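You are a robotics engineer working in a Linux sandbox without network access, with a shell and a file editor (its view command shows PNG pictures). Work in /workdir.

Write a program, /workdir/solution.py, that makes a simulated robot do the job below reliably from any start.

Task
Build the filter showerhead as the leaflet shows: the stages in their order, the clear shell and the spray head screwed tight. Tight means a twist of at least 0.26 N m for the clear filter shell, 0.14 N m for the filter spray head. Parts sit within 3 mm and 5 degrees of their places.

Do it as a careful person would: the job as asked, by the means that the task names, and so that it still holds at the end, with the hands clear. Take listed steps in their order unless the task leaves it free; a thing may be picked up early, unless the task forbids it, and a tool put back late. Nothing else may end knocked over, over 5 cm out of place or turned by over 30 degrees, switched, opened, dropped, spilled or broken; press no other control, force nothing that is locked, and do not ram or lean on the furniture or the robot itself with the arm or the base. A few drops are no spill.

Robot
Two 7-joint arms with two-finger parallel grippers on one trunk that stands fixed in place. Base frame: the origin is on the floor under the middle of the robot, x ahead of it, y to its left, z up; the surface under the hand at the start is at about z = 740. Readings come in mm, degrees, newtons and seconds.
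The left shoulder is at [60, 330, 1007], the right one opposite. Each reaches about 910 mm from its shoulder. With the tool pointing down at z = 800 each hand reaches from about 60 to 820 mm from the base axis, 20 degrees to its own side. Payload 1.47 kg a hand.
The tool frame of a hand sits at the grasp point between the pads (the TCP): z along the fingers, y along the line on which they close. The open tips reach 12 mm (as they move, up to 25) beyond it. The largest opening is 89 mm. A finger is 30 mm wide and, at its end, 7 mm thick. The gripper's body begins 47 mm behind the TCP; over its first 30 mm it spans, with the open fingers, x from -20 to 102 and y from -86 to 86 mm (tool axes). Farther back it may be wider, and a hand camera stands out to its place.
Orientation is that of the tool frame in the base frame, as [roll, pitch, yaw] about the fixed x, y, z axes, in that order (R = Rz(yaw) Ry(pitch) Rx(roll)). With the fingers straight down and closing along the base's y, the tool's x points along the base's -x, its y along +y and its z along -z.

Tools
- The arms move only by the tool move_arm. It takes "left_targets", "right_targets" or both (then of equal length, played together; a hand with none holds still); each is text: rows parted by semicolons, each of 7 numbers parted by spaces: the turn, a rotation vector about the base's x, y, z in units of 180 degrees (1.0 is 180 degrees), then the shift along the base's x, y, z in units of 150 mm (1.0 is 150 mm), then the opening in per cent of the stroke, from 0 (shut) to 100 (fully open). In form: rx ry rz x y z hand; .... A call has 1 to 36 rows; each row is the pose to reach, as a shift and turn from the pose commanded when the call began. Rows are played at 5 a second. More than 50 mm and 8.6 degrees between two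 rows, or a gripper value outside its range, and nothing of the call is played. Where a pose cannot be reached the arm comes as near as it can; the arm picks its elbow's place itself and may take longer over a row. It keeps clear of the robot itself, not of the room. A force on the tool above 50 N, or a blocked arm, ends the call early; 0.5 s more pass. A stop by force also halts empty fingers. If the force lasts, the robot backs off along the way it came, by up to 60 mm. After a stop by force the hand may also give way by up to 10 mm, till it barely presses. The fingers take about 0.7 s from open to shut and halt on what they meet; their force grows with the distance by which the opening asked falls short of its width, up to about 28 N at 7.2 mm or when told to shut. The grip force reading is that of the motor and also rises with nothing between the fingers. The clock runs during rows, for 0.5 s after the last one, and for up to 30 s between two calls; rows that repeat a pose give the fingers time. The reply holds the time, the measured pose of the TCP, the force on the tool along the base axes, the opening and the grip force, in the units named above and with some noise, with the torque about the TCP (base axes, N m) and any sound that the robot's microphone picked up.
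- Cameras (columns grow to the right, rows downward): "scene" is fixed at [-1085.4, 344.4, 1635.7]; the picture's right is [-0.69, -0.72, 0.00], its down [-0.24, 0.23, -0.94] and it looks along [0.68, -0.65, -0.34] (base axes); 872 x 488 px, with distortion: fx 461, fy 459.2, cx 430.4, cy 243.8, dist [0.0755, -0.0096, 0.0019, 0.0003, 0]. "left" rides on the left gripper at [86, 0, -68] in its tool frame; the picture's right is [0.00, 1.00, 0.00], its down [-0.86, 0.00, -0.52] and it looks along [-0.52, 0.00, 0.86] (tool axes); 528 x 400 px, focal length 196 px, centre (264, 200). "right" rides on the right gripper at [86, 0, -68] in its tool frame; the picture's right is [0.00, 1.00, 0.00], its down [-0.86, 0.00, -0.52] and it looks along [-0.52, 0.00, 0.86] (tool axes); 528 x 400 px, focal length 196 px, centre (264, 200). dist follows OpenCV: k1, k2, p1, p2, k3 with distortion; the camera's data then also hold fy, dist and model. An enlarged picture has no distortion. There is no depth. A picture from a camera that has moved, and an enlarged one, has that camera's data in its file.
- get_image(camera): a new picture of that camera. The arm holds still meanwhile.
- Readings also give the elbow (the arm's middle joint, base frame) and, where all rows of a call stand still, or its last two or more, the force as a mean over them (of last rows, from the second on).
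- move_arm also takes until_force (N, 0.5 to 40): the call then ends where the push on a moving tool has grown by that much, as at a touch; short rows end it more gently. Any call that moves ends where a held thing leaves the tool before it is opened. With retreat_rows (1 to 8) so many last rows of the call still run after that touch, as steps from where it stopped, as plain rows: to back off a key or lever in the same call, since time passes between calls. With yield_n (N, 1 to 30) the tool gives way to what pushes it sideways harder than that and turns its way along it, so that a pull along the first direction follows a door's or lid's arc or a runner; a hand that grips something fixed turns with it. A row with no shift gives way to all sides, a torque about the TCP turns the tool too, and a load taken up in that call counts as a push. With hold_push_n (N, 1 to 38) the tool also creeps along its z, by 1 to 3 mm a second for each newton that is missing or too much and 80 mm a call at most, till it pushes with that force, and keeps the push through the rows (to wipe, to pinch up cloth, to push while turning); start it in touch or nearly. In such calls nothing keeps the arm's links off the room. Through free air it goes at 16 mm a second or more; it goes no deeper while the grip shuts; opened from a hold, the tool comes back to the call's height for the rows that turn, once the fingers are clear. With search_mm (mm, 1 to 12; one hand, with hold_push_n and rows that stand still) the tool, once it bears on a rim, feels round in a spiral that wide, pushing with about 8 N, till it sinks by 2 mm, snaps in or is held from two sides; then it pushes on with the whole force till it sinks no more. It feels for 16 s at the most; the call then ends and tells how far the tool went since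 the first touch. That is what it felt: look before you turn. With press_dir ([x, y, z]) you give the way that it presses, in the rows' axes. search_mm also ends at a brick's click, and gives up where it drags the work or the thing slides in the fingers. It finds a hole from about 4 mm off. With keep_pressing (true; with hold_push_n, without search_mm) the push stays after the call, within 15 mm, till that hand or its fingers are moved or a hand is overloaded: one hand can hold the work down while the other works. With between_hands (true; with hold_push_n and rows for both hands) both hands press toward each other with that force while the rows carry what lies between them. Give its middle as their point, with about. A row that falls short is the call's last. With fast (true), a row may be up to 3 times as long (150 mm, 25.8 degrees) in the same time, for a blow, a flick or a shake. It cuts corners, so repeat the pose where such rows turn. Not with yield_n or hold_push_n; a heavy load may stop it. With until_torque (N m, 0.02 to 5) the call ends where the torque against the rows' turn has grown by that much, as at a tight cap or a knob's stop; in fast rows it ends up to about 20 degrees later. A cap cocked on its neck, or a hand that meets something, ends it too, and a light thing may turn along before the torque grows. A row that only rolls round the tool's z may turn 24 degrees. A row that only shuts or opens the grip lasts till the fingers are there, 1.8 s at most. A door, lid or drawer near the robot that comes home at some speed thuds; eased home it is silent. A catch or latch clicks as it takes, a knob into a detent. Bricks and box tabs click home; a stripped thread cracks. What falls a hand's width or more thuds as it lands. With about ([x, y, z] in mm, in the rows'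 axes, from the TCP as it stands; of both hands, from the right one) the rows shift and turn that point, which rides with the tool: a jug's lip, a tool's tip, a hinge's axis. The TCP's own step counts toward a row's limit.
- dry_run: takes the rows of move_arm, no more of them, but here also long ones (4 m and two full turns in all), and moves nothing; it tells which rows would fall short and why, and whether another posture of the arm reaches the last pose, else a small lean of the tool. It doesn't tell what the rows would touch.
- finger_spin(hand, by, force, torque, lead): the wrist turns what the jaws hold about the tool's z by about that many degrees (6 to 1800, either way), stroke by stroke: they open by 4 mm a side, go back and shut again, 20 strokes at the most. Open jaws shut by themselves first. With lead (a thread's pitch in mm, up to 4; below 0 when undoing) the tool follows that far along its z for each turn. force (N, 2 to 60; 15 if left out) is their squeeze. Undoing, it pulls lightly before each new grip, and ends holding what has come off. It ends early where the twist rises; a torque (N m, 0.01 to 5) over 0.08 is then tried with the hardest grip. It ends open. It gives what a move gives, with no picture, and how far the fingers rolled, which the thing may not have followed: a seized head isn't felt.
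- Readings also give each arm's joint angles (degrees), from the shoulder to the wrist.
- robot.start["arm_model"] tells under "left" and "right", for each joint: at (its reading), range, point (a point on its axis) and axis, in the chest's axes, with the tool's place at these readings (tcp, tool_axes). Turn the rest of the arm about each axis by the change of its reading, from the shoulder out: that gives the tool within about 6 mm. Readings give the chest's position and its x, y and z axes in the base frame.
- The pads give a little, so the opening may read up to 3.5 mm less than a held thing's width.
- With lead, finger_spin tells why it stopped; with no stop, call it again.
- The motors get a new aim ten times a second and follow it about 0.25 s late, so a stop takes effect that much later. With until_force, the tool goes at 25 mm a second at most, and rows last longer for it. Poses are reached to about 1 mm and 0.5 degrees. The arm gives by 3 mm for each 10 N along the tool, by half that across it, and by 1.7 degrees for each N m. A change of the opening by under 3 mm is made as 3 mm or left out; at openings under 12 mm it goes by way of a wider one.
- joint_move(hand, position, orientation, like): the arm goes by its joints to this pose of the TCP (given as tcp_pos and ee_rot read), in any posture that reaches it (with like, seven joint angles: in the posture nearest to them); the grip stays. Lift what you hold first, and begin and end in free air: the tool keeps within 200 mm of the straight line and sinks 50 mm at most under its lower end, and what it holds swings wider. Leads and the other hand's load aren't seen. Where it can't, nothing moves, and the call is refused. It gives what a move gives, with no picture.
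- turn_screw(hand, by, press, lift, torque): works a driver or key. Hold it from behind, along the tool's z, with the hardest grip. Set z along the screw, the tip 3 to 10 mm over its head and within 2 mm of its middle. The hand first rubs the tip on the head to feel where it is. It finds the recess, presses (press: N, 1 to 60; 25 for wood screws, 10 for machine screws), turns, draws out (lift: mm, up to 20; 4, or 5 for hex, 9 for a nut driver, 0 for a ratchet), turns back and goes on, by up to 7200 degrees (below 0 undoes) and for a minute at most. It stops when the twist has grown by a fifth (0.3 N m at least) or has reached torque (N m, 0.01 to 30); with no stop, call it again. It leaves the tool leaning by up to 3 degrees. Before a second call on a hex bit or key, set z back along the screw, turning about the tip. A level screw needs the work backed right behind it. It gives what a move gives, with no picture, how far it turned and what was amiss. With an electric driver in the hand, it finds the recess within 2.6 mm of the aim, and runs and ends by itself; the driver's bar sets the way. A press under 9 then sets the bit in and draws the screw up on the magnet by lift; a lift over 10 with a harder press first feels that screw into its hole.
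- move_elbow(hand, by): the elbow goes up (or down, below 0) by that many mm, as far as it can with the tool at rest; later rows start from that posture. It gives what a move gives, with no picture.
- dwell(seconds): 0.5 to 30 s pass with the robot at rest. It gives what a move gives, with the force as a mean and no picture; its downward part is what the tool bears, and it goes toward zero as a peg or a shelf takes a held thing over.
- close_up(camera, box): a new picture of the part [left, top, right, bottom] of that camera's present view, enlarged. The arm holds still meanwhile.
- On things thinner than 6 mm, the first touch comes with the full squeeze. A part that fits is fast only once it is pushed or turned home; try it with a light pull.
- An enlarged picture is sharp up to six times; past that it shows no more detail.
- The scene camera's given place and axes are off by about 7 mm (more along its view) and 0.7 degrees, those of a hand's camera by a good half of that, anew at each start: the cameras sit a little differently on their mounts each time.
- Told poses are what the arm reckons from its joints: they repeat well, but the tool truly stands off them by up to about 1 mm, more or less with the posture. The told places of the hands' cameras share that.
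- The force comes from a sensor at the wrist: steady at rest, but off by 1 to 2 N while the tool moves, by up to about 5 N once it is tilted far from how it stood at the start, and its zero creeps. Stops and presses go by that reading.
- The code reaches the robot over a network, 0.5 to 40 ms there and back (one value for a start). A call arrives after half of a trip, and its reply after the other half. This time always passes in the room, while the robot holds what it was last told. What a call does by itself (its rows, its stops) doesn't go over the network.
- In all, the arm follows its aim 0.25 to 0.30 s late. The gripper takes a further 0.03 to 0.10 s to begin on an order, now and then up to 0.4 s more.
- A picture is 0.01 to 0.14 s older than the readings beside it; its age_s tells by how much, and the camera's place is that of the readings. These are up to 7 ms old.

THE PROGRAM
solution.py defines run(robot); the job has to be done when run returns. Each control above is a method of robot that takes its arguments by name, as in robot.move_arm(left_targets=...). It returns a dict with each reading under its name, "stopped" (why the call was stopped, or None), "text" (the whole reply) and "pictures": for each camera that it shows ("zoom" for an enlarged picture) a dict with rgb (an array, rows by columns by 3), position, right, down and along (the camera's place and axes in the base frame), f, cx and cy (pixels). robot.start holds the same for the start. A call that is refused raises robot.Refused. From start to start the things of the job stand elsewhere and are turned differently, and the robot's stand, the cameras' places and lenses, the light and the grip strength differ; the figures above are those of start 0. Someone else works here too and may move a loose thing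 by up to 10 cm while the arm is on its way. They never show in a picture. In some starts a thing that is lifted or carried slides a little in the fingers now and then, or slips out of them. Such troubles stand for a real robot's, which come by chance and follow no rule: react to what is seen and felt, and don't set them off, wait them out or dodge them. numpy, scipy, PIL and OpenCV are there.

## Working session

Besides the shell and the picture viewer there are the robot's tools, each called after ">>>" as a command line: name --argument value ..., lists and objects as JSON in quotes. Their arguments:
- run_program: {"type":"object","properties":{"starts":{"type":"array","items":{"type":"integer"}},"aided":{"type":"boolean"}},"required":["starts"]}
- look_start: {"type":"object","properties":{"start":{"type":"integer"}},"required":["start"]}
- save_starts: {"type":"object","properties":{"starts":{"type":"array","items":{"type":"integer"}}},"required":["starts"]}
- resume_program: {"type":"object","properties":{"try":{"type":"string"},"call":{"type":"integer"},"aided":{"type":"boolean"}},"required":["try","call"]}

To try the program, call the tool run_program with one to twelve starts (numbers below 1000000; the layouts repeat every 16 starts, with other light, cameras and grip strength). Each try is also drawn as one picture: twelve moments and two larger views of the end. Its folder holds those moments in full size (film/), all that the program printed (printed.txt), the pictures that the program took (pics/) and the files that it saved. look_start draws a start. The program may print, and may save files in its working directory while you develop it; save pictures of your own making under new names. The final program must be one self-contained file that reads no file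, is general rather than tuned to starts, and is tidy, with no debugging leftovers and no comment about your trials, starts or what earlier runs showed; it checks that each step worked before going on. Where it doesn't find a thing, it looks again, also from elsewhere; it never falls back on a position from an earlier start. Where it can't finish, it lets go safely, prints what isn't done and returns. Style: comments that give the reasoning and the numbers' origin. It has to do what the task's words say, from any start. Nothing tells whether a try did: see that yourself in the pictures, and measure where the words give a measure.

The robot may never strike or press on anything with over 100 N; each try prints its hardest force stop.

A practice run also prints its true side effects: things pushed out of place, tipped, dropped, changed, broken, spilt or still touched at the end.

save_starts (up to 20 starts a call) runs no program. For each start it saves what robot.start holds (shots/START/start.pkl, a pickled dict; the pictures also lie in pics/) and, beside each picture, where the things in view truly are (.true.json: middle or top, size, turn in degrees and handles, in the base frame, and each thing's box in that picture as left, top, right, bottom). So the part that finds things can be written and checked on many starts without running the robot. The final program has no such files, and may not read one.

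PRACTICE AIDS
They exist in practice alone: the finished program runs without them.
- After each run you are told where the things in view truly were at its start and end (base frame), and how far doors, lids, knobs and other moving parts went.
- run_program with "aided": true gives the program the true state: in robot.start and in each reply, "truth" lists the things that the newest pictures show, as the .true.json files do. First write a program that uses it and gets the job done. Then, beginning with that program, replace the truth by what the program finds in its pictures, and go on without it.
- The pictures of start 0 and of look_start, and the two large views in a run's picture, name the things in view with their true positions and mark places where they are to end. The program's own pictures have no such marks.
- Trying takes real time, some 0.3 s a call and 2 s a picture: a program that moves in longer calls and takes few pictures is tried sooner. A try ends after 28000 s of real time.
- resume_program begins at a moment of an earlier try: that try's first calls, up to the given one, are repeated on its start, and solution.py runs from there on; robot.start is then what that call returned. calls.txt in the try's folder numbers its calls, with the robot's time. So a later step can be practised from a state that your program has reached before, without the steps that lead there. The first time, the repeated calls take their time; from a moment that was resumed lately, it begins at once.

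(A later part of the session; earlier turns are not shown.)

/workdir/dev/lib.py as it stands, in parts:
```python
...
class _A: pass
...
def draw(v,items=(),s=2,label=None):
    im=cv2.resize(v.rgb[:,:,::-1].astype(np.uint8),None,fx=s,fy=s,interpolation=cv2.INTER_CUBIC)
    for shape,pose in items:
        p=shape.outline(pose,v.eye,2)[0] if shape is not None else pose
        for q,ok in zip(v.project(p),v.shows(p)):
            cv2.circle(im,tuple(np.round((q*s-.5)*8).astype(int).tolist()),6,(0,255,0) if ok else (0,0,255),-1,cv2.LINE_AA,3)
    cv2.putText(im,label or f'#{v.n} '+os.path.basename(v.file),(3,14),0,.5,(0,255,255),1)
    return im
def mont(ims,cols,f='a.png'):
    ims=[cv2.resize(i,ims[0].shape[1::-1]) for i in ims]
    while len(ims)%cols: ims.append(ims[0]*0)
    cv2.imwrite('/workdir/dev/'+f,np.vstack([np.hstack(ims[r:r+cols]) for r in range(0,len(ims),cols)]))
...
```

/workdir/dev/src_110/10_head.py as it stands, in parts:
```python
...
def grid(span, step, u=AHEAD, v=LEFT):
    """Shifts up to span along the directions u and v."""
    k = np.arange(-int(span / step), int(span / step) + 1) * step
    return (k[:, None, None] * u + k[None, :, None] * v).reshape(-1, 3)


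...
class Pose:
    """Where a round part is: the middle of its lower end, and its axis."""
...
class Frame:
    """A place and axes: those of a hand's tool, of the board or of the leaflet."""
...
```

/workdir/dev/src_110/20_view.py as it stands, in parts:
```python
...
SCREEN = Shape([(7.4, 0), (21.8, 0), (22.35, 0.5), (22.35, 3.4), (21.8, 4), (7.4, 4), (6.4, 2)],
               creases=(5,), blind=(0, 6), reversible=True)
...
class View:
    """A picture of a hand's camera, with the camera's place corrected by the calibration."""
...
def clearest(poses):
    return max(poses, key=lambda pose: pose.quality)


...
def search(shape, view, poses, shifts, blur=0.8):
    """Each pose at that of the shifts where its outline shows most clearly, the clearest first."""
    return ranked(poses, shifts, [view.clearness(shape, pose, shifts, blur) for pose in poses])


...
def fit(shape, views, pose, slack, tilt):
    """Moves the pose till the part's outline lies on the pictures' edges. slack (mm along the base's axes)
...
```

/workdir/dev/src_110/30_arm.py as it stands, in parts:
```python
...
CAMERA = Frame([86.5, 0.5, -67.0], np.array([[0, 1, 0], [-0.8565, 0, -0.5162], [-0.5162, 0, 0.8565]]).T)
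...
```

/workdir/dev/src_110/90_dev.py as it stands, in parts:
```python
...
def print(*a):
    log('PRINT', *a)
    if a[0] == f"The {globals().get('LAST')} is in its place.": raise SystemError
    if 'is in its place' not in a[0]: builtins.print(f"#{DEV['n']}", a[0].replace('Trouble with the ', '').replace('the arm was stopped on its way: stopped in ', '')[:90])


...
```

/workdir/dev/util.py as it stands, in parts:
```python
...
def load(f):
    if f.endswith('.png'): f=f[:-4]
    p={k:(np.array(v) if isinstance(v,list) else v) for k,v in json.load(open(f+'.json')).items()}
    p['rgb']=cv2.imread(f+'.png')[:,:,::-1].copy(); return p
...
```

```bash
cd /workdir && sed -n 1800,2110p solution.py
```

```text
                if effort[part] == 1:
                    for arm in self.arms:
                        arm.missed.clear()
                if part not in begun and effort[part] < PATIENCE / 3:
                    # The work grows tall, so what lies too near to it is moved away while the hand can get at it.
                    cramped = [other for other in cramped if other not in table.built and not self.make_room(other)]
                    begun.add(part)
                self.advance(part)
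                troubles = 0
            except Failure as trouble:
                print(f"Trouble with the {(self.arm.part or part).name}: {trouble}.")
                troubles += 1

    def advance(self, part):
        """Does the next thing that the part needs. It counts as built only once a look shows it seated."""
        table = self.table
        if self.holding():
            return self.insert(part)
        if part in table.loose:
            return self.fetch(part)
        pose = self.seen_on_stack(part)
        if pose and table.seated(part, pose):
            table.built.append(part)
            print(f"The {part.name} is in its place.")
        elif pose and part.thread:
            height = pose.foot[2] - table.seat(part).foot[2]
            self.take_from_above(part, height)
            self.screw(part, height)
        elif pose and part.shape in (SEAL, SCREEN, STAGE) and angle(pose.axis, UP) < 35:  # a steeper one would jam
            self.press(part, pose)
        else:
            self.look_round(part, (pose or table.seat(part).shifted(UP * 10)).at(part.shape.height / 2))
            self.seek(part)
            del table.built[-1:]  # its fall may have knocked the part before it off, so that one is checked again

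    def cramped(self, part):
        """Whether a loose part will be hard to take once the parts before it are built."""
        cost = plan_transfer(self.table.supposing(self.parts[:self.parts.index(part)], {}), self.arms, part).cost
        return cost >= (CRAMPED if part.tilts[0] else np.inf)  # a lying part needs room to spare, since it may roll

    def make_room(self, part):
        """Tells whether the part is out of the cramp."""
        self.seek(part)
        return not self.cramped(part) or self.move(part)

    def fetch(self, part):
        """Takes a loose part for putting it in; or else moves it, or what is in the way, so that it can be taken."""
        self.seek(part)
        plan = plan_transfer(self.table, self.arms, part)
        if plan.cost < np.inf:
            self.pick(part, plan)
        elif not (self.move(part) or any(map(self.move, in_the_way(self.table, self.arms, part))) or self.push(part)):
            self.table.refute(part)  # it may not lie as it seems to, so it is sought anew
            raise Failure("there is no room to take it")

    def move(self, part):
        """Lays a loose part down in a better place or attitude. Tells whether there was one."""
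        move = plan_move(self.table, self.arms, part, self.parts[:self.parts.index(part)])
        if move:
            self.pick(part, move[0])
            self.source = self.table.board.local(move[1])
            self.let_go()
        return bool(move)

    def push(self, part):
        """Pushes a loose part out of a cramp with the shut fingers. Tells whether there was a way."""
        push = plan_push(self.table, self.arms, part)
        if push:
            plan, by = push
            arm = self.use(plan.arm)
            arm.gap = plan.gap
            self.travel(arm, plan.hand.shifted(UP * HOVER))
            self.come_down(plan.hand)
            arm.shift(by + unit(by) * RUN_UP, step=3, rest=1, until_force=3 * TOUCH)  # only a jam is to stop it
            arm.shift(-unit(by) * RUN_UP, step=3)
            arm.shift(UP * HOVER, step=10)
            self.table.loose[part] = self.table.loose[part].shifted(by)
        return bool(push)

    def come_down(self, hand):
        """From the hover over this hand straight down to it."""
        self.arm.settle(hand.shifted(UP * (HOVER - 10)))
        if self.arm.lower(hand.origin[2], TOUCH) > 2:
            raise Failure("the hand met something on its way down")

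    def pick(self, part, plan):
        arm, table = self.use(plan.arm), self.table
        arm.gap = plan.gap
        self.travel(arm, plan.hand.shifted(UP * HOVER))
        pose, view = self.inspect(part)
        hand, relief = aligned(plan.hand, plan.hold, pose), Relief(table, [part] + table.under(part))
        if relief.headroom(hand.world(arm.cloud()), 2) < -1 or arm.strain(hand) == np.inf:
            raise Failure("it doesn't lie as it seemed to")
        if part.shape is BASE:
            self.flat = find_flat(view, pose) @ hand.axes
        self.come_down(hand)
        view = arm.look_at(part.shape, pose).among(table.things(part))
        if view.unhidden(part.shape.cloud(pose)).mean() > 0.7:
            pose = fit(part.shape, [view], pose, (2, 2, 0.3), 0.3)
            if pose.quality < 0.8 * SURE:
                raise Failure("it is no longer between the fingers")
            if part.shape is RESTRICTOR and wrong_way_round(view, pose):
                table.loose[part] = pose.reversed(part.shape.height)
                raise Failure("it lies the other way round")
        arm.grip(0)
        held = arm.hand.local(pose)
        arm.part, arm.hold = part, held.shifted(LEFT * (plan.hold.foot - held.foot))  # the fingers centre it
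        self.source, arm.askew = table.board.local(table.loose.pop(part)), False
        table.fast.discard(part)
        if self.holding():
            arm.shift(UP * 20, step=5)
        if not self.holding():
            raise Failure("the fingers don't hold it")

    def holding(self):
        """The part that the fingers still hold, if any. The opening may read up to 3.5 mm less than its width."""
        part = self.arm.part
        return part if part and max(part.width - 4.2, part.width / 2) < self.arm.opening < part.width + 2 else None

    def insert(self, part):
        """Carries the held part over the work and lowers it into its place, or onto the start of its thread."""
        arm, table = self.use(self.arm), self.table
        spins = SPINS
        if part.shape is BASE:
            spins = self.misturn(next(hands(arm.hold, table.seat(part)))) + np.arange(0, 360, 60)
        plan = plan_placing(arm, part, arm.hold, table.seat(part), Relief(table, table.built), part.fall, spins)
        if plan.cost == np.inf:
            raise Failure("there is no room to put it in")
        fall = round(plan.hand.world(arm.hold).foot[2] - table.seat(part).foot[2], 1)
        rest, mouth = part.thread.length if part.thread else fall, table.top() - table.seat(part).foot[2]
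        self.locate_stack(plan.hand.shifted(UP * (mouth + 20 + part.slide - fall)))

        def hand_at(height):
            hand = aligned(plan.hand, arm.hold, table.seat(part).shifted(UP * height))
            return hand.turned(UP * self.misturn(hand), table.seat(part).foot) if part.shape is BASE else hand

        if part.shape is SEAL:  # it passes the tube with room to spare, but has to meet the boss exactly
            mouth = max(rest, BASE_BOSS.height - part.seat)
        self.travel(arm, hand_at(mouth + 20 + part.slide))
        flat = self.flat
        for attempt in range(12):
            view = self.check_hold()
            if (abs(hand_at(fall).origin - plan.hand.origin) > [7, 7, 3.5]).any():
                return  # it has slid by more than the plan has to spare, so the next step plans anew
            if part.shape is BASE:  # it may have spun in the grip, but between the fingers its holes show less well
                self.flat = find_flat(view, arm.hand.world(arm.hold)) @ arm.hand.axes if attempt % 3 else flat
            drift = table.drift(view, {part: arm.hand.world(arm.hold)}) if part.shape is SEAL else None
            if drift is not None:
                table.board = table.board.shifted(drift * [1, 1, 0])
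            # From the third attempt on, the aims spread round the first like a sunflower's seeds, up to 1.4 mm.
            aside = level(137.5 * attempt) * 0.45 * np.sqrt(max(attempt - 1, 0))
            arm.settle(hand_at(mouth + 3).shifted(aside))
            beyond = 0 if fall else 2  # where the hand has room, it feels for the seat
            short = arm.lower(hand_at(rest - beyond).origin[2], TOUCH, step=3) - beyond
            if short <= 2.5:
                break
            arm.shift(UP * (hand_at(mouth + 10).origin[2] - arm.hand.origin[2]), step=8)
        else:
            raise Failure("it doesn't go in")
        if not rest:
            table.fast.add(part)
        if part.thread and angle(arm.hold.axis, -UP) < 5:
            self.screw(part, part.thread.length)
        else:
            self.release()

    def misturn(self, hand):
        """By how much the hand has to turn for the flats of the base's foot to face the socket's."""
        return wrap(bearing(self.table.board.axes[:, 0]) + 30 - bearing(hand.axes @ self.flat), 60)

    def release(self):
        """Opens the fingers a little and lifts them off the part."""
        arm = self.arm
        top = arm.hand.world(arm.part.shape.cloud(arm.hold))[:, 2].max()
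        arm.grip(arm.part.width + RELEASE)
        arm.part = None
        arm.shift(UP * (top + 5 - arm.hand.world(arm.cloud())[:, 2].min()), step=8)

    def press(self, part, pose):
        """Walks a part down with the fingertips, from two sides in turn and in small steps, so that it can't cock."""
        table = self.table
        table.board = table.board.shifted((pose.foot - table.seat(part).foot) * [1, 1, 0])
        seat, (_, arm, _, sides, gap) = table.seat(part), plan_pressing(table, self.by_turn(), part, pose)
        left, steps, firm = pose.foot[2] - seat.foot[2], [4.5, 4.5], 0
        relief, points = Relief(table, table.built), hand_cloud(round(gap + RELEASE)) + AHEAD * 2
        needed = max(-relief.headroom(sides[0].turned(UP * spin, seat.foot).world(points), 8) for spin in SPINS)
        over = UP * (6 + max(12, left, needed))  # this high, the hand can swing round the tube
        self.use(arm).gap = gap
        if part.shape is SEAL and left > 11.3:  # it may lie off centre, with one side on the boss's top (14 mm)
            self.centre_seal(sides[1], over)
        else:
            self.travel(arm, sides[0].shifted(over))
        for push, side in enumerate([0, 1] * 7):
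            hand, other, step = sides[side], left, steps[side]
            arm.gap = gap + 0.4 * max(push - 1, 0) * (left > 9)  # if it doesn't budge, a pad may stand on the boss
            by = arm.sign * (arm.winding(hand) - arm.winding(arm.hand))
            arm.follow([arm.hand.turned(UP * t, seat.foot) for t in np.linspace(0, by, int(abs(by) / 7) + 2)[1:]])
            arm.settle(hand.shifted(over))
            aim, force = other - step if other > 4 else -14, min(4 * step, 36)
            left = arm.lower(hand.origin[2] + max(aim, 10.5 - step), force, step=2) + max(aim, 10.5 - step)
            if left < 8.5:  # past the boss's edge (10 mm) the pads close in, so that they can't slide off the seal
                arm.grip(gap - 3.2)
                left = arm.lower(hand.origin[2] + aim, force, step=2) + aim
            steps[side] += 1.5 * (left > max(other - 1.5, SEATED))  # the arm gives by 3 mm for each 10 N more
            arm.grip(gap + RELEASE)
            arm.shift(hand.origin + over - arm.hand.origin, step=10)
            firm = firm + 1 if aim == -14 and left < SEATED else 0
            if firm == 2:
                table.fast.add(part)
                return
        raise Failure("it doesn't go home")

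    def centre_seal(self, hand, over):
        """Pushes the seal's low side in with the pads' edges. hand: the one for pressing that side;
        4.4 mm behind it, the pads just meet a centred seal."""
        arm, back = self.arm, hand.axes[:, 0]
        self.travel(arm, hand.shifted(over + back * 14))
        arm.settle(hand.shifted(over + back * 14))
        arm.lower(hand.origin[2] + 5, TOUCH, step=3)
        arm.shift(back * (4.4 - 14), step=1.5, rest=1, until_force=TOUCH)
        arm.shift(back * 4)
        arm.shift(over - UP * 5, step=10)
        arm.settle(hand.shifted(over), 1)

    def take_from_above(self, part, height):
        """Grips a part that stands on its thread, with the tool's z along its axis."""
        table, hold = self.table, part.holds[0]
        table.loose[part] = table.seat(part).shifted(UP * height)
        try:
            plan = cheapest(plan_grips(table, self.arms, part, [hold], 0))
            if plan.cost == np.inf:
                raise Failure("there is no room to turn it")
            arm = self.use(plan.arm)
            arm.gap = plan.gap
            self.travel(arm, plan.hand.shifted(UP * HOVER))
            pose = fit(part.shape, [arm.look_at(part.shape, table.loose[part])], table.loose[part], (1, 1, 1), 0.3)
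        finally:
            del table.loose[part]
        hand = aligned(plan.hand, hold, Pose(pose.at(part.shape.height / 2) - UP * part.shape.height / 2))
        self.come_down(hand)
        arm.part, arm.hold = part, hold

    def screw(self, part, height):
        """Turns the part clockwise, stroke by stroke over the wrist's range, and tightens it."""
        arm, thread = self.arm, part.thread
        begin, end = (295, 45) if arm.side == "left" else (-5, 245)  # 55 degrees remain for tightening
        zero, met = arm.torque[2], False
        try:
            while not met:
                if height < -3 or arm.force[2] > 20:
                    raise Failure("its thread doesn't take")
                if arm.gap or arm.sign * (arm.winding(arm.hand) - end) < 8:
                    arm.grip(part.width + 12)
                    start = Frame(arm.hand.origin, tool(arm.sign * begin))
                    arm.roll(arm.sign * (arm.winding(arm.hand) - begin), 22)
                    arm.settle(start, 0.6)
                    zero = arm.torque[2]
                    arm.grip(0)
                # A stop takes effect late, so the last millimetre of the thread is turned slowly.
                before, free = arm.winding(arm.hand), (height - 1) / thread.lead * 360
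                by, step = (min(free, abs(before - end)), 12) if free > 10 else (min(140, abs(before - end)), 4)
                met = arm.roll(by, step, thread.lead, until_torque=thread.tight / 2 + 0.01 * step)
                height -= abs(arm.winding(arm.hand) - before) / 360 * thread.lead
            # Then a degree at a time, reading the twist at rest. The aim lies well over what the task asks,
            # since the reading errs by some 0.03 N m.
            twists = []
            while max(twists, default=0) < 1.8 * thread.tight and len(twists) < 45:
                arm.play([(-UP, 0 * UP)] * 3)
                twists.append(arm.torque[2] - zero)
        finally:
            self.release()
        if max(twists) < thread.tight + 0.06:
            raise Failure("it doesn't get tight")
        print(f"The {part.name} is tightened with {max(twists):.2f} N m.")
        self.table.fast.add(part)

    def let_go(self):
        """Leaves the hand empty; what it still holds is laid down gently."""
        arm, part = self.arm, self.arm.part
        if self.holding():
            pose, hand = plan_laying(self.table, arm, self.table.board.world(self.source))
            over = np.clip(15 - Relief(self.table).headroom(hand.world(arm.cloud()), 2), 20, 100)
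            self.travel(arm, hand.shifted(UP * (over + 5)))
            arm.settle(hand.shifted(UP * over))
            arm.lower(hand.origin[2], TOUCH, step=3)
            self.release()
            self.table.loose[part] = pose
        elif part:
            arm.grip(part.width + 2 * RELEASE)
            arm.part = None
            arm.shift(UP * HOVER, step=10)


def run(robot):
    job = Job(robot)
    try:
        job.build()
        print("The showerhead is built.")
    except Failure as trouble:
        undone = [part.name for part in job.parts if part not in job.table.built] or ["all parts"]
        print(f"Stopped: {trouble}. Not in place: {', '.join(undone)}.")
    try:
        job.let_go()
        job.withdraw()
    except Failure as trouble:
        print(f"The hands may not be clear: {trouble}.")
```

```bash
cd /workdir && cmp solution.py runs/112_start1123/solution.py && cmp solution.py dev/final_111.py && echo same; head -5 runs/111_start1103/calls.txt | cut -c1-200; cat runs/111_start1103/printed.txt | head -8; cat dev/t_pics.py; for s in 111_start1103 111_start1104 111_start1109 111_start1111 112_start1116 112_start1119; do echo $s $(ls runs/$s/pics/*.png | wc -l); done; grep -c -i -E "thud|crack" runs/11[12]_start*/calls.txt | grep -v ":0"
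```

```text
same
1 5.8 s joint_move
2 8.2 s joint_move
3 8.2 s get_image
4 8.2 s get_image
5 12.3 s move_arm
The base is in its place.
The seal is in its place.
The lower screen is in its place.
The cotton stage is in its place.
The copper stage is in its place.
Trouble with the carbon stage: it is no longer between the fingers.
The carbon stage is in its place.
The mineral stage is in its place.
import sys,glob,cv2,numpy as np
run,s,lo,hi=sys.argv[1:5]; ims=[]; W=int(sys.argv[5]) if len(sys.argv)>5 else 264; n=1320//W; Hh=int(W*0.76)
for f in sorted(glob.glob(f'/workdir/runs/{run}_start{s}/pics/*.png'),key=lambda f:int(f.split('/')[-1].split('_')[0])):
    k=int(f.split('/')[-1].split('_')[0])
    if int(lo)<=k<=int(hi):
        im=cv2.imread(f); im=cv2.resize(im,(W,int(W*im.shape[0]/im.shape[1])),interpolation=cv2.INTER_AREA)
        c=np.zeros((Hh,W,3),np.uint8); c[:min(Hh,im.shape[0])]=im[:Hh]
        cv2.putText(c,f.split('/')[-1],(4,16),0,0.5,(0,255,255),1); ims.append(c)
while len(ims)%n: ims.append(ims[0]*0)
cv2.imwrite('a.png',np.vstack([np.hstack(ims[i:i+n]) for i in range(0,len(ims),n)]))
111_start1103 133
111_start1104 132
111_start1109 140
111_start1111 148
112_start1116 145
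112_start1119 132
```

```bash
cd /workdir/dev && export OMP_NUM_THREADS=1 && python t_pics.py 111 1103 325 400 165 && cp a.png m1.png && python t_pics.py 111 1104 225 300 165 && cp a.png m2.png && python t_pics.py 111 1109 335 410 165 && cp a.png m3.png && python t_pics.py 111 1111 310 385 165 && cp a.png m4.png && python t_pics.py 112 1116 55 110 165 && cp a.png m5.png && python t_pics.py 112 1119 385 460 165 && cp a.png m6.png && python -c "
import cv2,numpy as np
bar=np.full((8,1320,3),255,np.uint8)
for n,ks in (('a',(1,2,3)),('b',(4,5,6))):
    cv2.imwrite(n+'.png',np.vstack([x for k in ks for x in (cv2.imread(f'm{k}.png'),bar)]))"
```

```text
(no output)
```

View /workdir/dev/a.png

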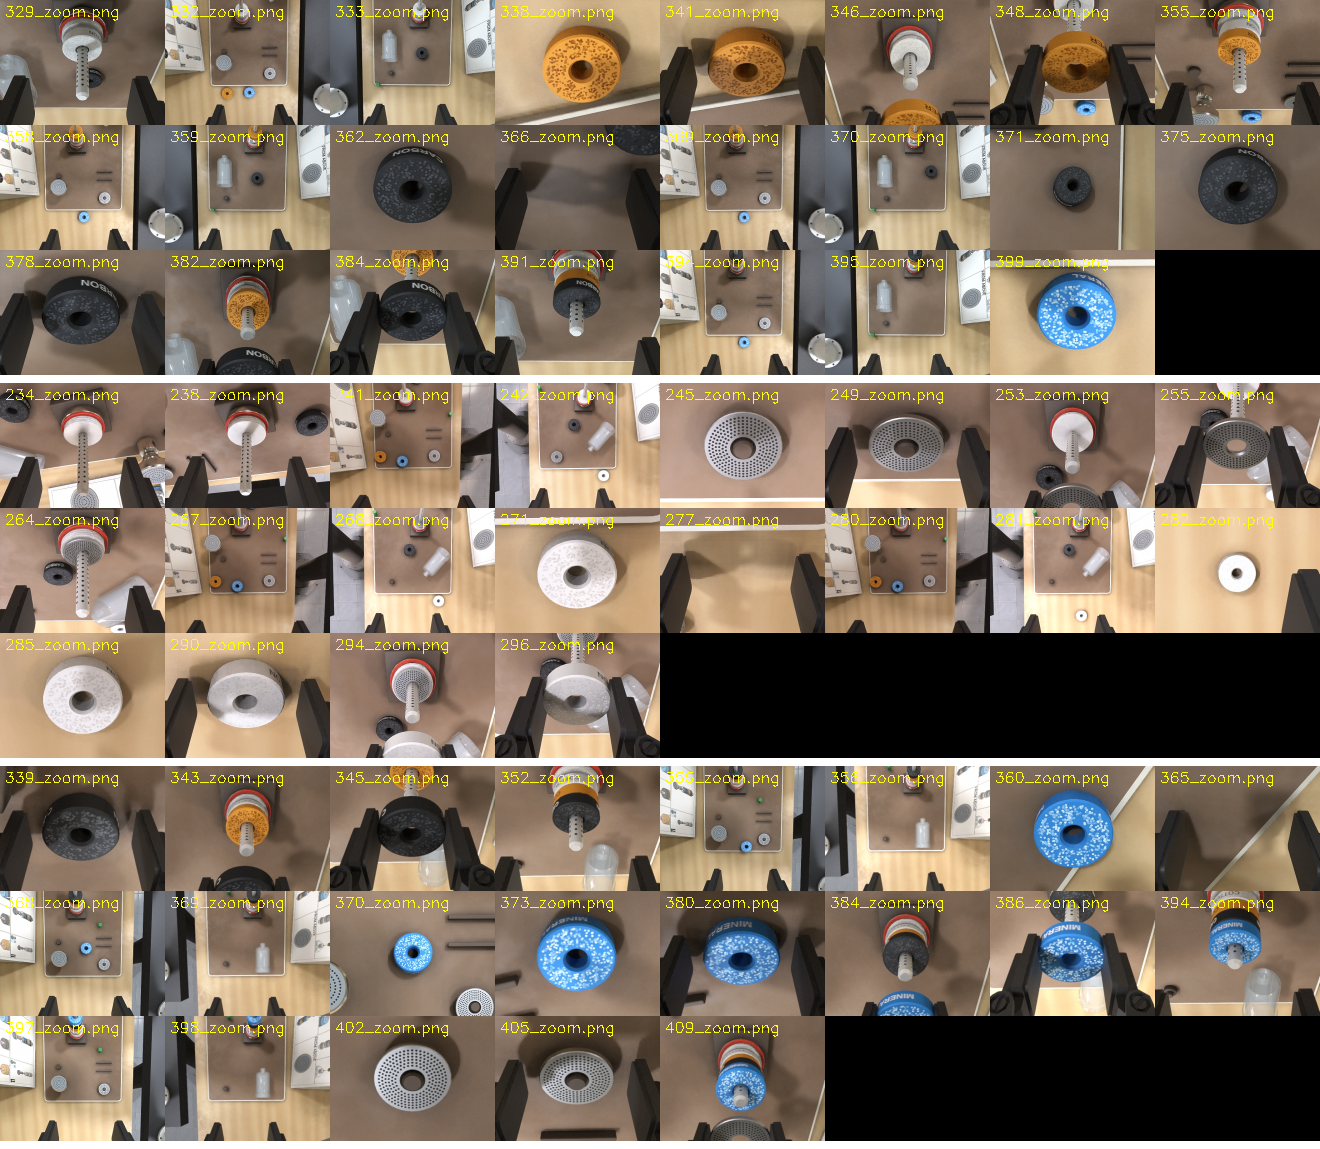

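View /workdir/dev/b.png

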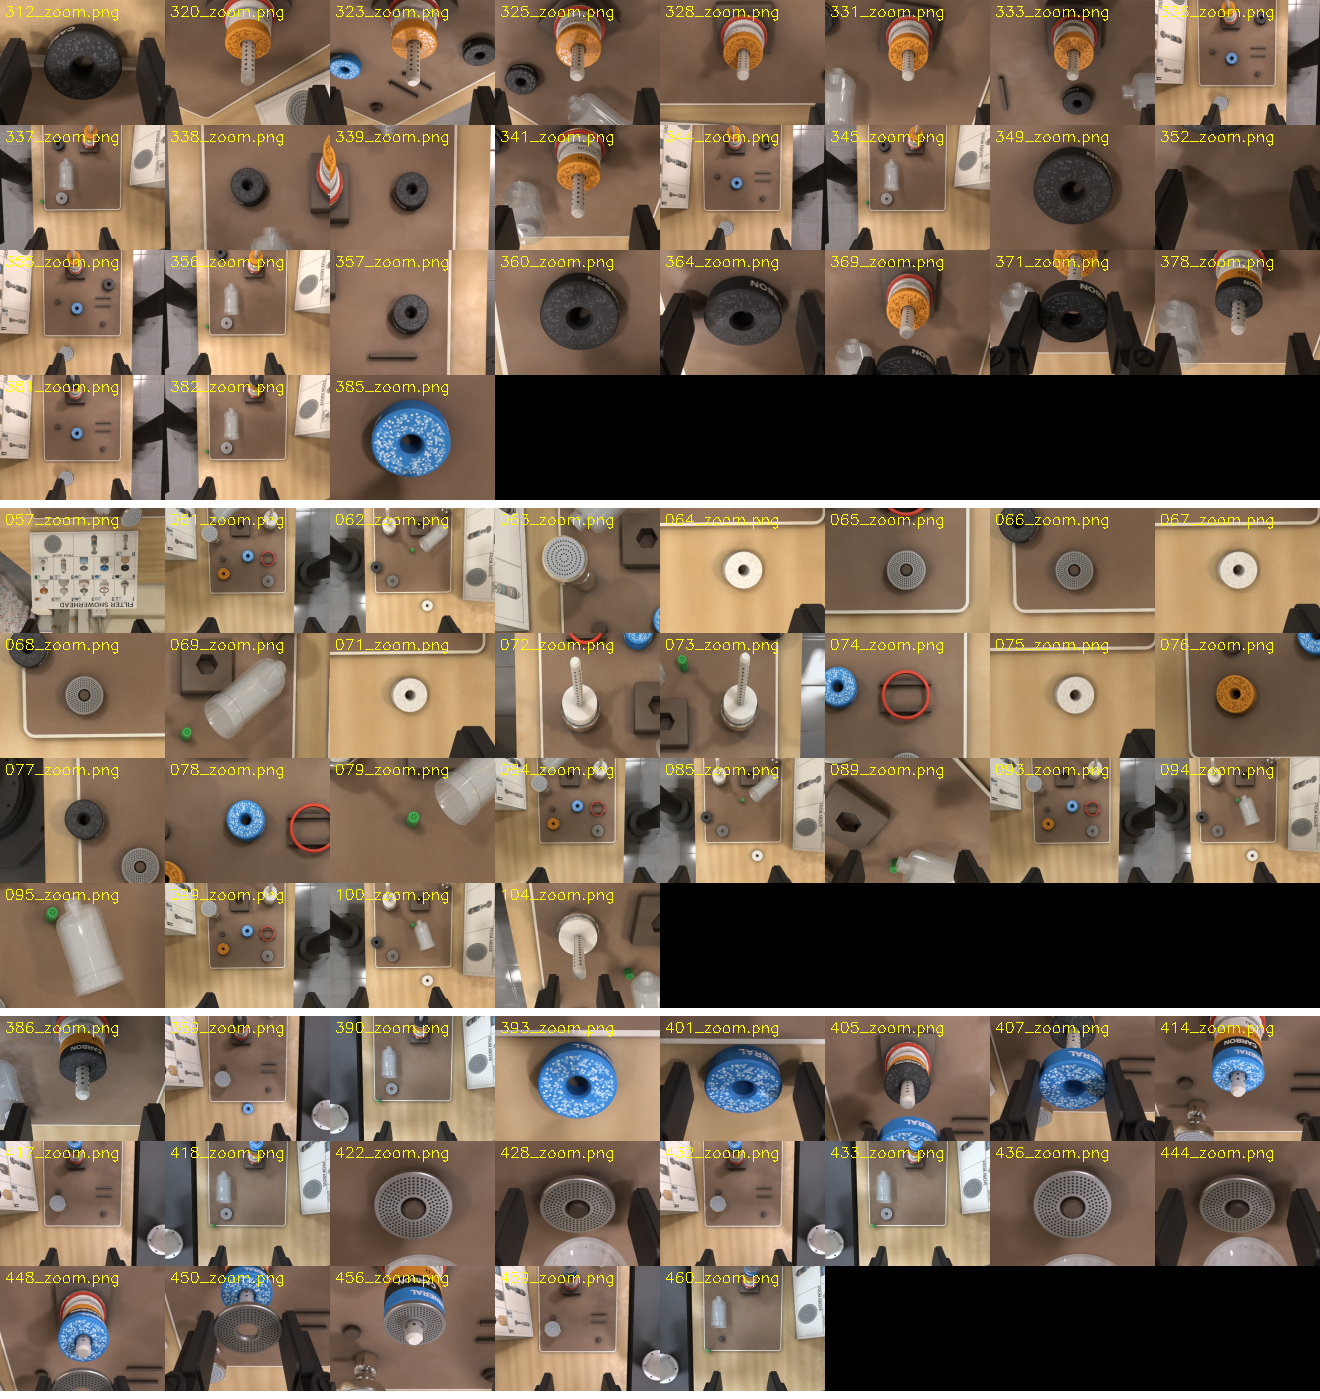

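```bash
cd /workdir/dev && export OMP_NUM_THREADS=1 && python -c "
import cv2,numpy as np
p='../runs/112_start1119/pics/%d_zoom.png'
r=lambda k: cv2.resize(cv2.imread(p%k),(660,500))
cv2.imwrite('a.png',np.vstack([np.hstack([r(422),r(428)]),np.hstack([r(436),r(444)])]))"; ls ../runs/112_start1119/pics | grep -E "^4(22|28|36|44)"; for k in 422 428 436 444; do cat ../runs/112_start1119/pics/${k}_zoom.json | tr -d ' \n'; echo; done; sed -n 1,60p lib.py; awk '$1>=372 && $1<=402' ../runs/112_start1119/calls.txt
```

```text
422_zoom.json
422_zoom.png
428_zoom.json
428_zoom.png
436_zoom.json
436_zoom.png
444_zoom.json
444_zoom.png
{"position":[307.6,-292.6,913.9],"right":[-1.0,0.0003,0.0031],"down":[0.0018,0.8566,0.516],"along":[-0.0026,0.516,-0.8566],"f":957.6,"cx":264.0,"cy":219.5,"age_s":0.027}
{"position":[307.6,-291.3,844.3],"right":[-1.0,-0.0049,0.0002],"down":[-0.0042,0.8565,0.5162],"along":[-0.0027,0.5162,-0.8565],"f":604.0,"cx":262.5,"cy":30.8,"age_s":0.047}
{"position":[308.1,-291.0,915.0],"right":[-1.0,-0.0008,-0.0015],"down":[-0.0015,0.8572,0.515],"along":[0.0009,0.515,-0.8572],"f":957.6,"cx":254.2,"cy":224.4,"age_s":0.036}
{"position":[307.6,-291.0,844.6],"right":[-1.0,-0.0,-0.0013],"down":[-0.0007,0.8572,0.515],"along":[0.0011,0.515,-0.8572],"f":606.1,"cx":259.4,"cy":31.7,"age_s":0.027}
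import pickle,json,glob,os,sys
_src=''.join(''.join(l for l in open(f) if 'trace(' not in l) for f in sorted(glob.glob('/workdir/dev/src/[1-8]*.py')))
open('/workdir/dev/_all.py','w').write(_src+'\nlog=print\nversus=lambda *a:""\n')
from _all import *
from util import load,proj,ortho
np.set_printoptions(suppress=True, precision=2, linewidth=200)
class Fake:
    def __init__(s,n): s.start=pickle.load(open(f'/workdir/shots/{n}/start.pkl','rb'))
def truth(n):
    T={}
    for m,c in [(m,c) for m in (n%16+16,n%16,n) for c in ('scene','left','right')]:
        for t in json.load(open(f'/workdir/shots/{m}/pics/000_{c}.true.json'))['things']:
            k=t['name'].split(); k=k[0] if k[-1]=='stage' else k[-1]
            if k=='board' and t['centre'][2]<700: continue
            if k=='screen': T.setdefault('screens',{})[t['centre'][1]>-40]=t
            else: T[k]=t
    for i,(c,t) in enumerate(sorted(T.pop('screens').items(),key=lambda q:-q[0])): T[f'screen{i}']=t
    return T
class _A: pass
def views(run,start="*"):
    """the pictures that the program took in this run, in order"""
    d=glob.glob(f'/workdir/runs/{run:03d}_start{start}')[0]
    V=pickle.load(open(d+'/views.pkl','rb'))
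    fs=sorted([f for f in glob.glob(d+'/pics/*.png')],key=lambda f:int(os.path.basename(f).split('_')[0]))[-len(V):]
    out=[]
    for f,v in zip(fs,V):
        a=_A(); a.hand=Frame(*v['hand'][:2]); a.opening=v['hand'][2]; a.offset=v.get('offset',np.zeros(3)); a.mount_error=v['mount']; a.side=v['side']; a.brown=v.get('brown')
        w=View(load(f),a); w.file=f; w.n=v['n']; w.side=v['side']; w.info=v; out.append(w)
    return out
def draw(v,items=(),s=2,label=None):
    im=cv2.resize(v.rgb[:,:,::-1].astype(np.uint8),None,fx=s,fy=s,interpolation=cv2.INTER_CUBIC)
    for shape,pose in items:
        p=shape.outline(pose,v.eye,2)[0] if shape is not None else pose
        for q,ok in zip(v.project(p),v.shows(p)):
            cv2.circle(im,tuple(np.round((q*s-.5)*8).astype(int).tolist()),6,(0,255,0) if ok else (0,0,255),-1,cv2.LINE_AA,3)
    cv2.putText(im,label or f'#{v.n} '+os.path.basename(v.file),(3,14),0,.5,(0,255,255),1)
    return im
def mont(ims,cols,f='a.png'):
    ims=[cv2.resize(i,ims[0].shape[1::-1]) for i in ims]
    while len(ims)%cols: ims.append(ims[0]*0)
    cv2.imwrite('/workdir/dev/'+f,np.vstack([np.hstack(ims[r:r+cols]) for r in range(0,len(ims),cols)]))
LEAF={0:(853,-19,-82),1:(754,7,-97),3:(820,10,-102),4:(899,-7,-94),5:(732,-96,-92),6:(749,-10,-93),7:(850,-3,-94),8:(719,-95,-98),9:(844,-38,-96),10:(822,73,-91),11:(751,8,-91),12:(893,-152,-89),13:(682,-2,-92),14:(812,-107,-82),15:(695,13,-84)}
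def data(n): return views(35 if n<4 else 36,n)
def cdata(n):
    V=data(n); M=pickle.load(open('/workdir/dev/mounts.pkl','rb'))
    for v in V: v.remount(M[n,v.side])
    return V
K=kit(['cotton','copper','carbon','mineral']); KN={p.name:p for p in K}
def table_of(v):
    i=v.info; t=Table(Frame(*i['board'])); t.leaflet=Frame(*i['leaflet']); t.built=K[:i['built']]; t.loose={KN[k]:Pose(*p) for k,p in i['loose'].items()}; return t
372 617.3 s move_arm
373 617.3 s close_up
374 617.3 s close_up
375 620.9 s move_arm
376 625.9 s move_arm
377 625.9 s close_up
378 627.7 s move_arm
379 629.1 s move_arm
380 630.4 s move_arm
381 631.7 s move_arm
382 634.9 s move_arm
383 634.9 s close_up
384 639.8 s move_arm
385 640.7 s move_arm
386 642.9 s move_arm
387 642.9 s close_up
388 642.9 s close_up
389 646.5 s move_arm
390 651.4 s move_arm
391 651.4 s close_up
392 652.5 s move_arm
393 653.8 s move_arm
394 655.1 s move_arm
395 656.4 s move_arm
396 657.8 s move_arm
397 660.9 s move_arm
398 660.9 s close_up
399 662.3 s move_arm
400 663.8 s move_arm
401 668.1 s move_arm
402 668.1 s close_up
```

View /workdir/dev/a.png

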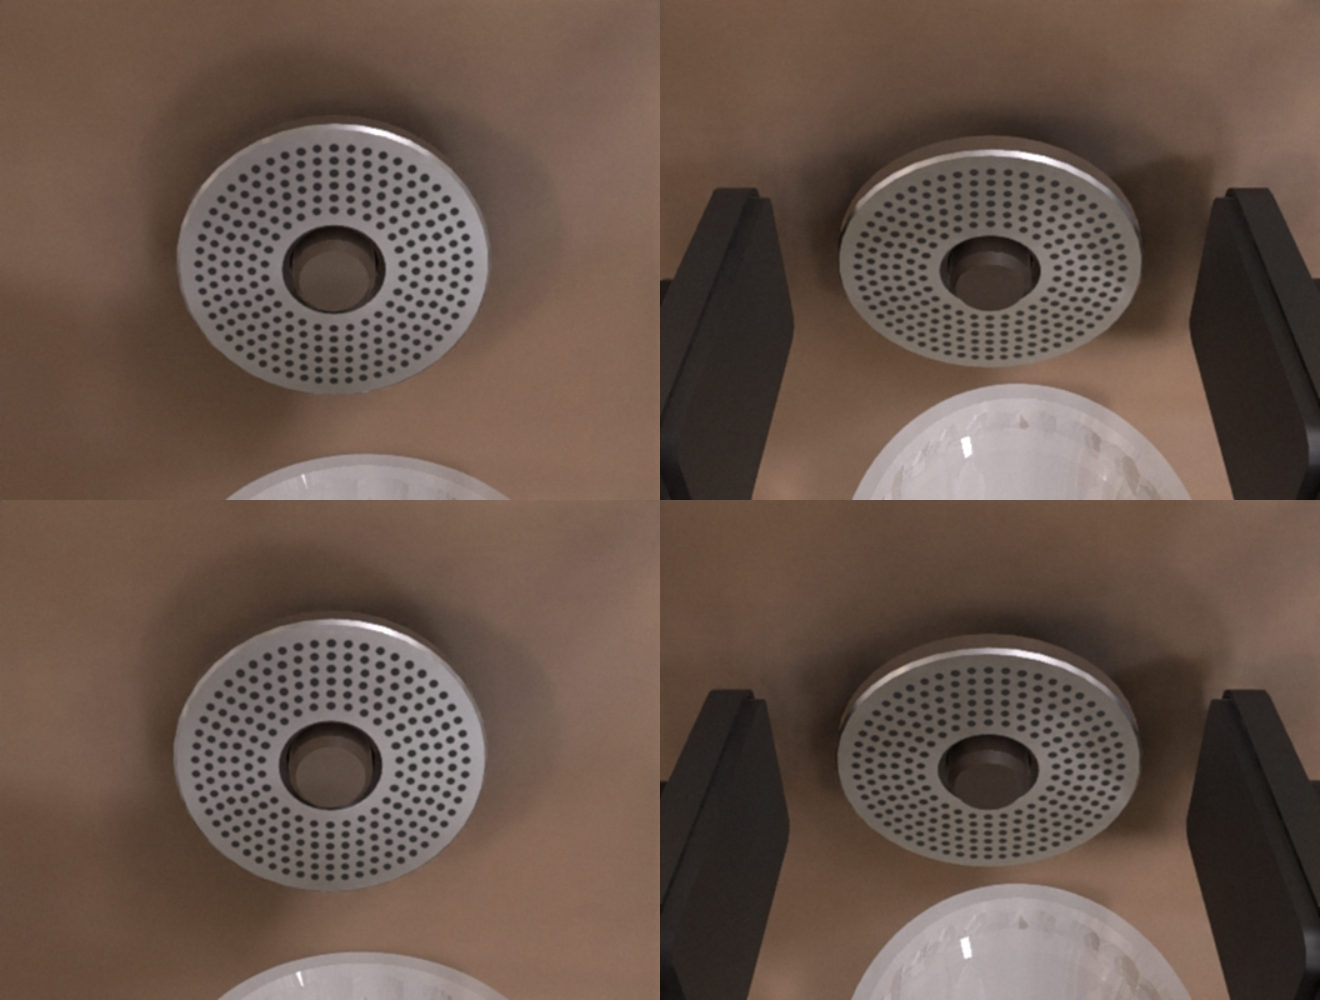

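```bash
cd /workdir/dev && export OMP_NUM_THREADS=1 && cat > t_fa.py <<'E'
from lib import *
from lib import _A
def view(f,opening=62.7):
    p=load(f); a=_A(); a.offset=np.zeros(3); a.mount_error=np.zeros(6); a.opening=opening; a.brown=None
    C=np.array([p['right'],p['down'],p['along']]).T; R=C@CAMERA.axes.T
    a.hand=Frame(np.array(p['position'])-R@CAMERA.origin,R)
    w=View(p,a); w.file=f; w.n=0; return w
if __name__=='__main__':
  rng=np.random.default_rng(0); ims=[]
  for k in (422,428,436,444):
    v=view(f'../runs/112_start1119/pics/{k}_zoom.png')
    st=search(SCREEN,v,[Pose([309,-205,756+z]) for z in range(-8,9,1)],grid(12,0.5))[:8]
    b=clearest(fit(SCREEN,[v],s,(3,3,3),0.5) for s in st)
    print(k,b.foot,round(b.quality,2))
    for dz in (-1.5,-1,-.5,0,.5,1,1.5):
        ray=(b.foot-v.eye); ray=ray/ray[2]
        q=[fit(SCREEN,[v],Pose(b.foot+ray*dz+np.r_[rng.normal(0,.7,2),0]),(2,2,.3),.3) for _ in range(30)]
        print('   dz',dz,np.percentile([p.quality for p in q],[0,10,50,90]))
    for dy in np.arange(-2,2.1,.5):
        p=fit(SCREEN,[v],Pose(b.foot+[0,dy,0]),(2,2,.3),.3); print('   dy',dy,p.foot-b.foot,round(p.quality,2))
    ims.append(draw(v,[(SCREEN,b)],1.25,str(k)))
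  mont(ims,2)
E
python t_fa.py
```

```text
422 [ 306.58 -202.79  760.51] 0.76
   dz -1.5 [0.6  0.64 0.67 0.67]
   dz -1 [0.65 0.7  0.71 0.73]
   dz -0.5 [0.7  0.71 0.74 0.75]
   dz 0 [0.32 0.74 0.75 0.75]
   dz 0.5 [0.69 0.69 0.7  0.71]
   dz 1 [0.34 0.73 0.76 0.76]
   dz 1.5 [0.75 0.76 0.76 0.76]
   dy -2.0 [ 0.   -0.07  0.06] 0.74
   dy -1.5 [ 0.   -0.06  0.05] 0.76
   dy -1.0 [ 0.   -0.05  0.04] 0.75
   dy -0.5 [ 0.   -0.04  0.03] 0.74
   dy 0.0 [ 0.   -0.03  0.03] 0.74
   dy 0.5 [-0.   -0.01  0.01] 0.75
   dy 1.0 [-0.   -0.    0.01] 0.75
   dy 1.5 [-0.    0.01 -0.  ] 0.75
   dy 2.0 [-0.    0.02 -0.01] 0.74
428 [ 306.85 -205.39  763.71] 0.87
   dz -1.5 [0.38 0.59 0.61 0.62]
   dz -1 [0.57 0.6  0.85 0.87]
   dz -0.5 [0.88 0.89 0.89 0.89]
   dz 0 [0.86 0.86 0.87 0.87]
   dz 0.5 [0.35 0.85 0.86 0.86]
   dz 1 [0.82 0.82 0.82 0.83]
   dz 1.5 [0.55 0.55 0.57 0.57]
   dy -2.0 [-0.   -0.06  0.05] 0.85
   dy -1.5 [ 0.   -0.06  0.05] 0.86
   dy -1.0 [ 0.   -0.05  0.04] 0.87
   dy -0.5 [ 0.   -0.04  0.04] 0.87
   dy 0.0 [ 0.   -0.03  0.03] 0.87
   dy 0.5 [ 0.   -0.02  0.02] 0.87
   dy 1.0 [ 0.   -0.02  0.01] 0.87
   dy 1.5 [ 0.   -0.01  0.01] 0.87
   dy 2.0 [-0.  0. -0.] 0.86
436 [ 306.36 -202.49  760.53] 0.76
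   dz -1.5 [0.6  0.61 0.62 0.63]
   dz -1 [0.66 0.67 0.69 0.71]
   dz -0.5 [0.72 0.73 0.74 0.74]
   dz 0 [0.75 0.76 0.77 0.77]
   dz 0.5 [0.28 0.72 0.73 0.73]
   dz 1 [0.69 0.69 0.7  0.7 ]
   dz 1.5 [0.72 0.73 0.73 0.73]
   dy -2.0 [ 0.01 -0.06  0.07] 0.78
   dy -1.5 [ 0.   -0.06  0.06] 0.77
   dy -1.0 [ 0.   -0.05  0.05] 0.77
   dy -0.5 [ 0.   -0.04  0.05] 0.77
   dy 0.0 [ 0.   -0.03  0.04] 0.77
   dy 0.5 [ 0.   -0.02  0.03] 0.76
   dy 1.0 [ 0.   -0.02  0.03] 0.76
   dy 1.5 [ 0.   -0.01  0.02] 0.75
   dy 2.0 [ 0.   -0.    0.01] 0.75
444 [ 307.08 -205.25  763.35] 0.87
   dz -1.5 [0.53 0.54 0.55 0.63]
   dz -1 [0.57 0.58 0.79 0.87]
   dz -0.5 [0.86 0.86 0.87 0.88]
   dz 0 [0.87 0.87 0.87 0.87]
   dz 0.5 [0.85 0.85 0.85 0.86]
   dz 1 [0.32 0.82 0.82 0.83]
   dz 1.5 [0.62 0.64 0.65 0.66]
   dy -2.0 [ 0.   -0.09  0.08] 0.87
   dy -1.5 [ 0.   -0.08  0.07] 0.87
   dy -1.0 [ 0.   -0.07  0.06] 0.87
   dy -0.5 [ 0.   -0.06  0.06] 0.87
   dy 0.0 [ 0.   -0.06  0.05] 0.87
   dy 0.5 [ 0.   -0.05  0.04] 0.87
   dy 1.0 [ 0.   -0.04  0.04] 0.87
   dy 1.5 [ 0.   -0.03  0.03] 0.87
   dy 2.0 [ 0.   -0.02  0.02] 0.87
```

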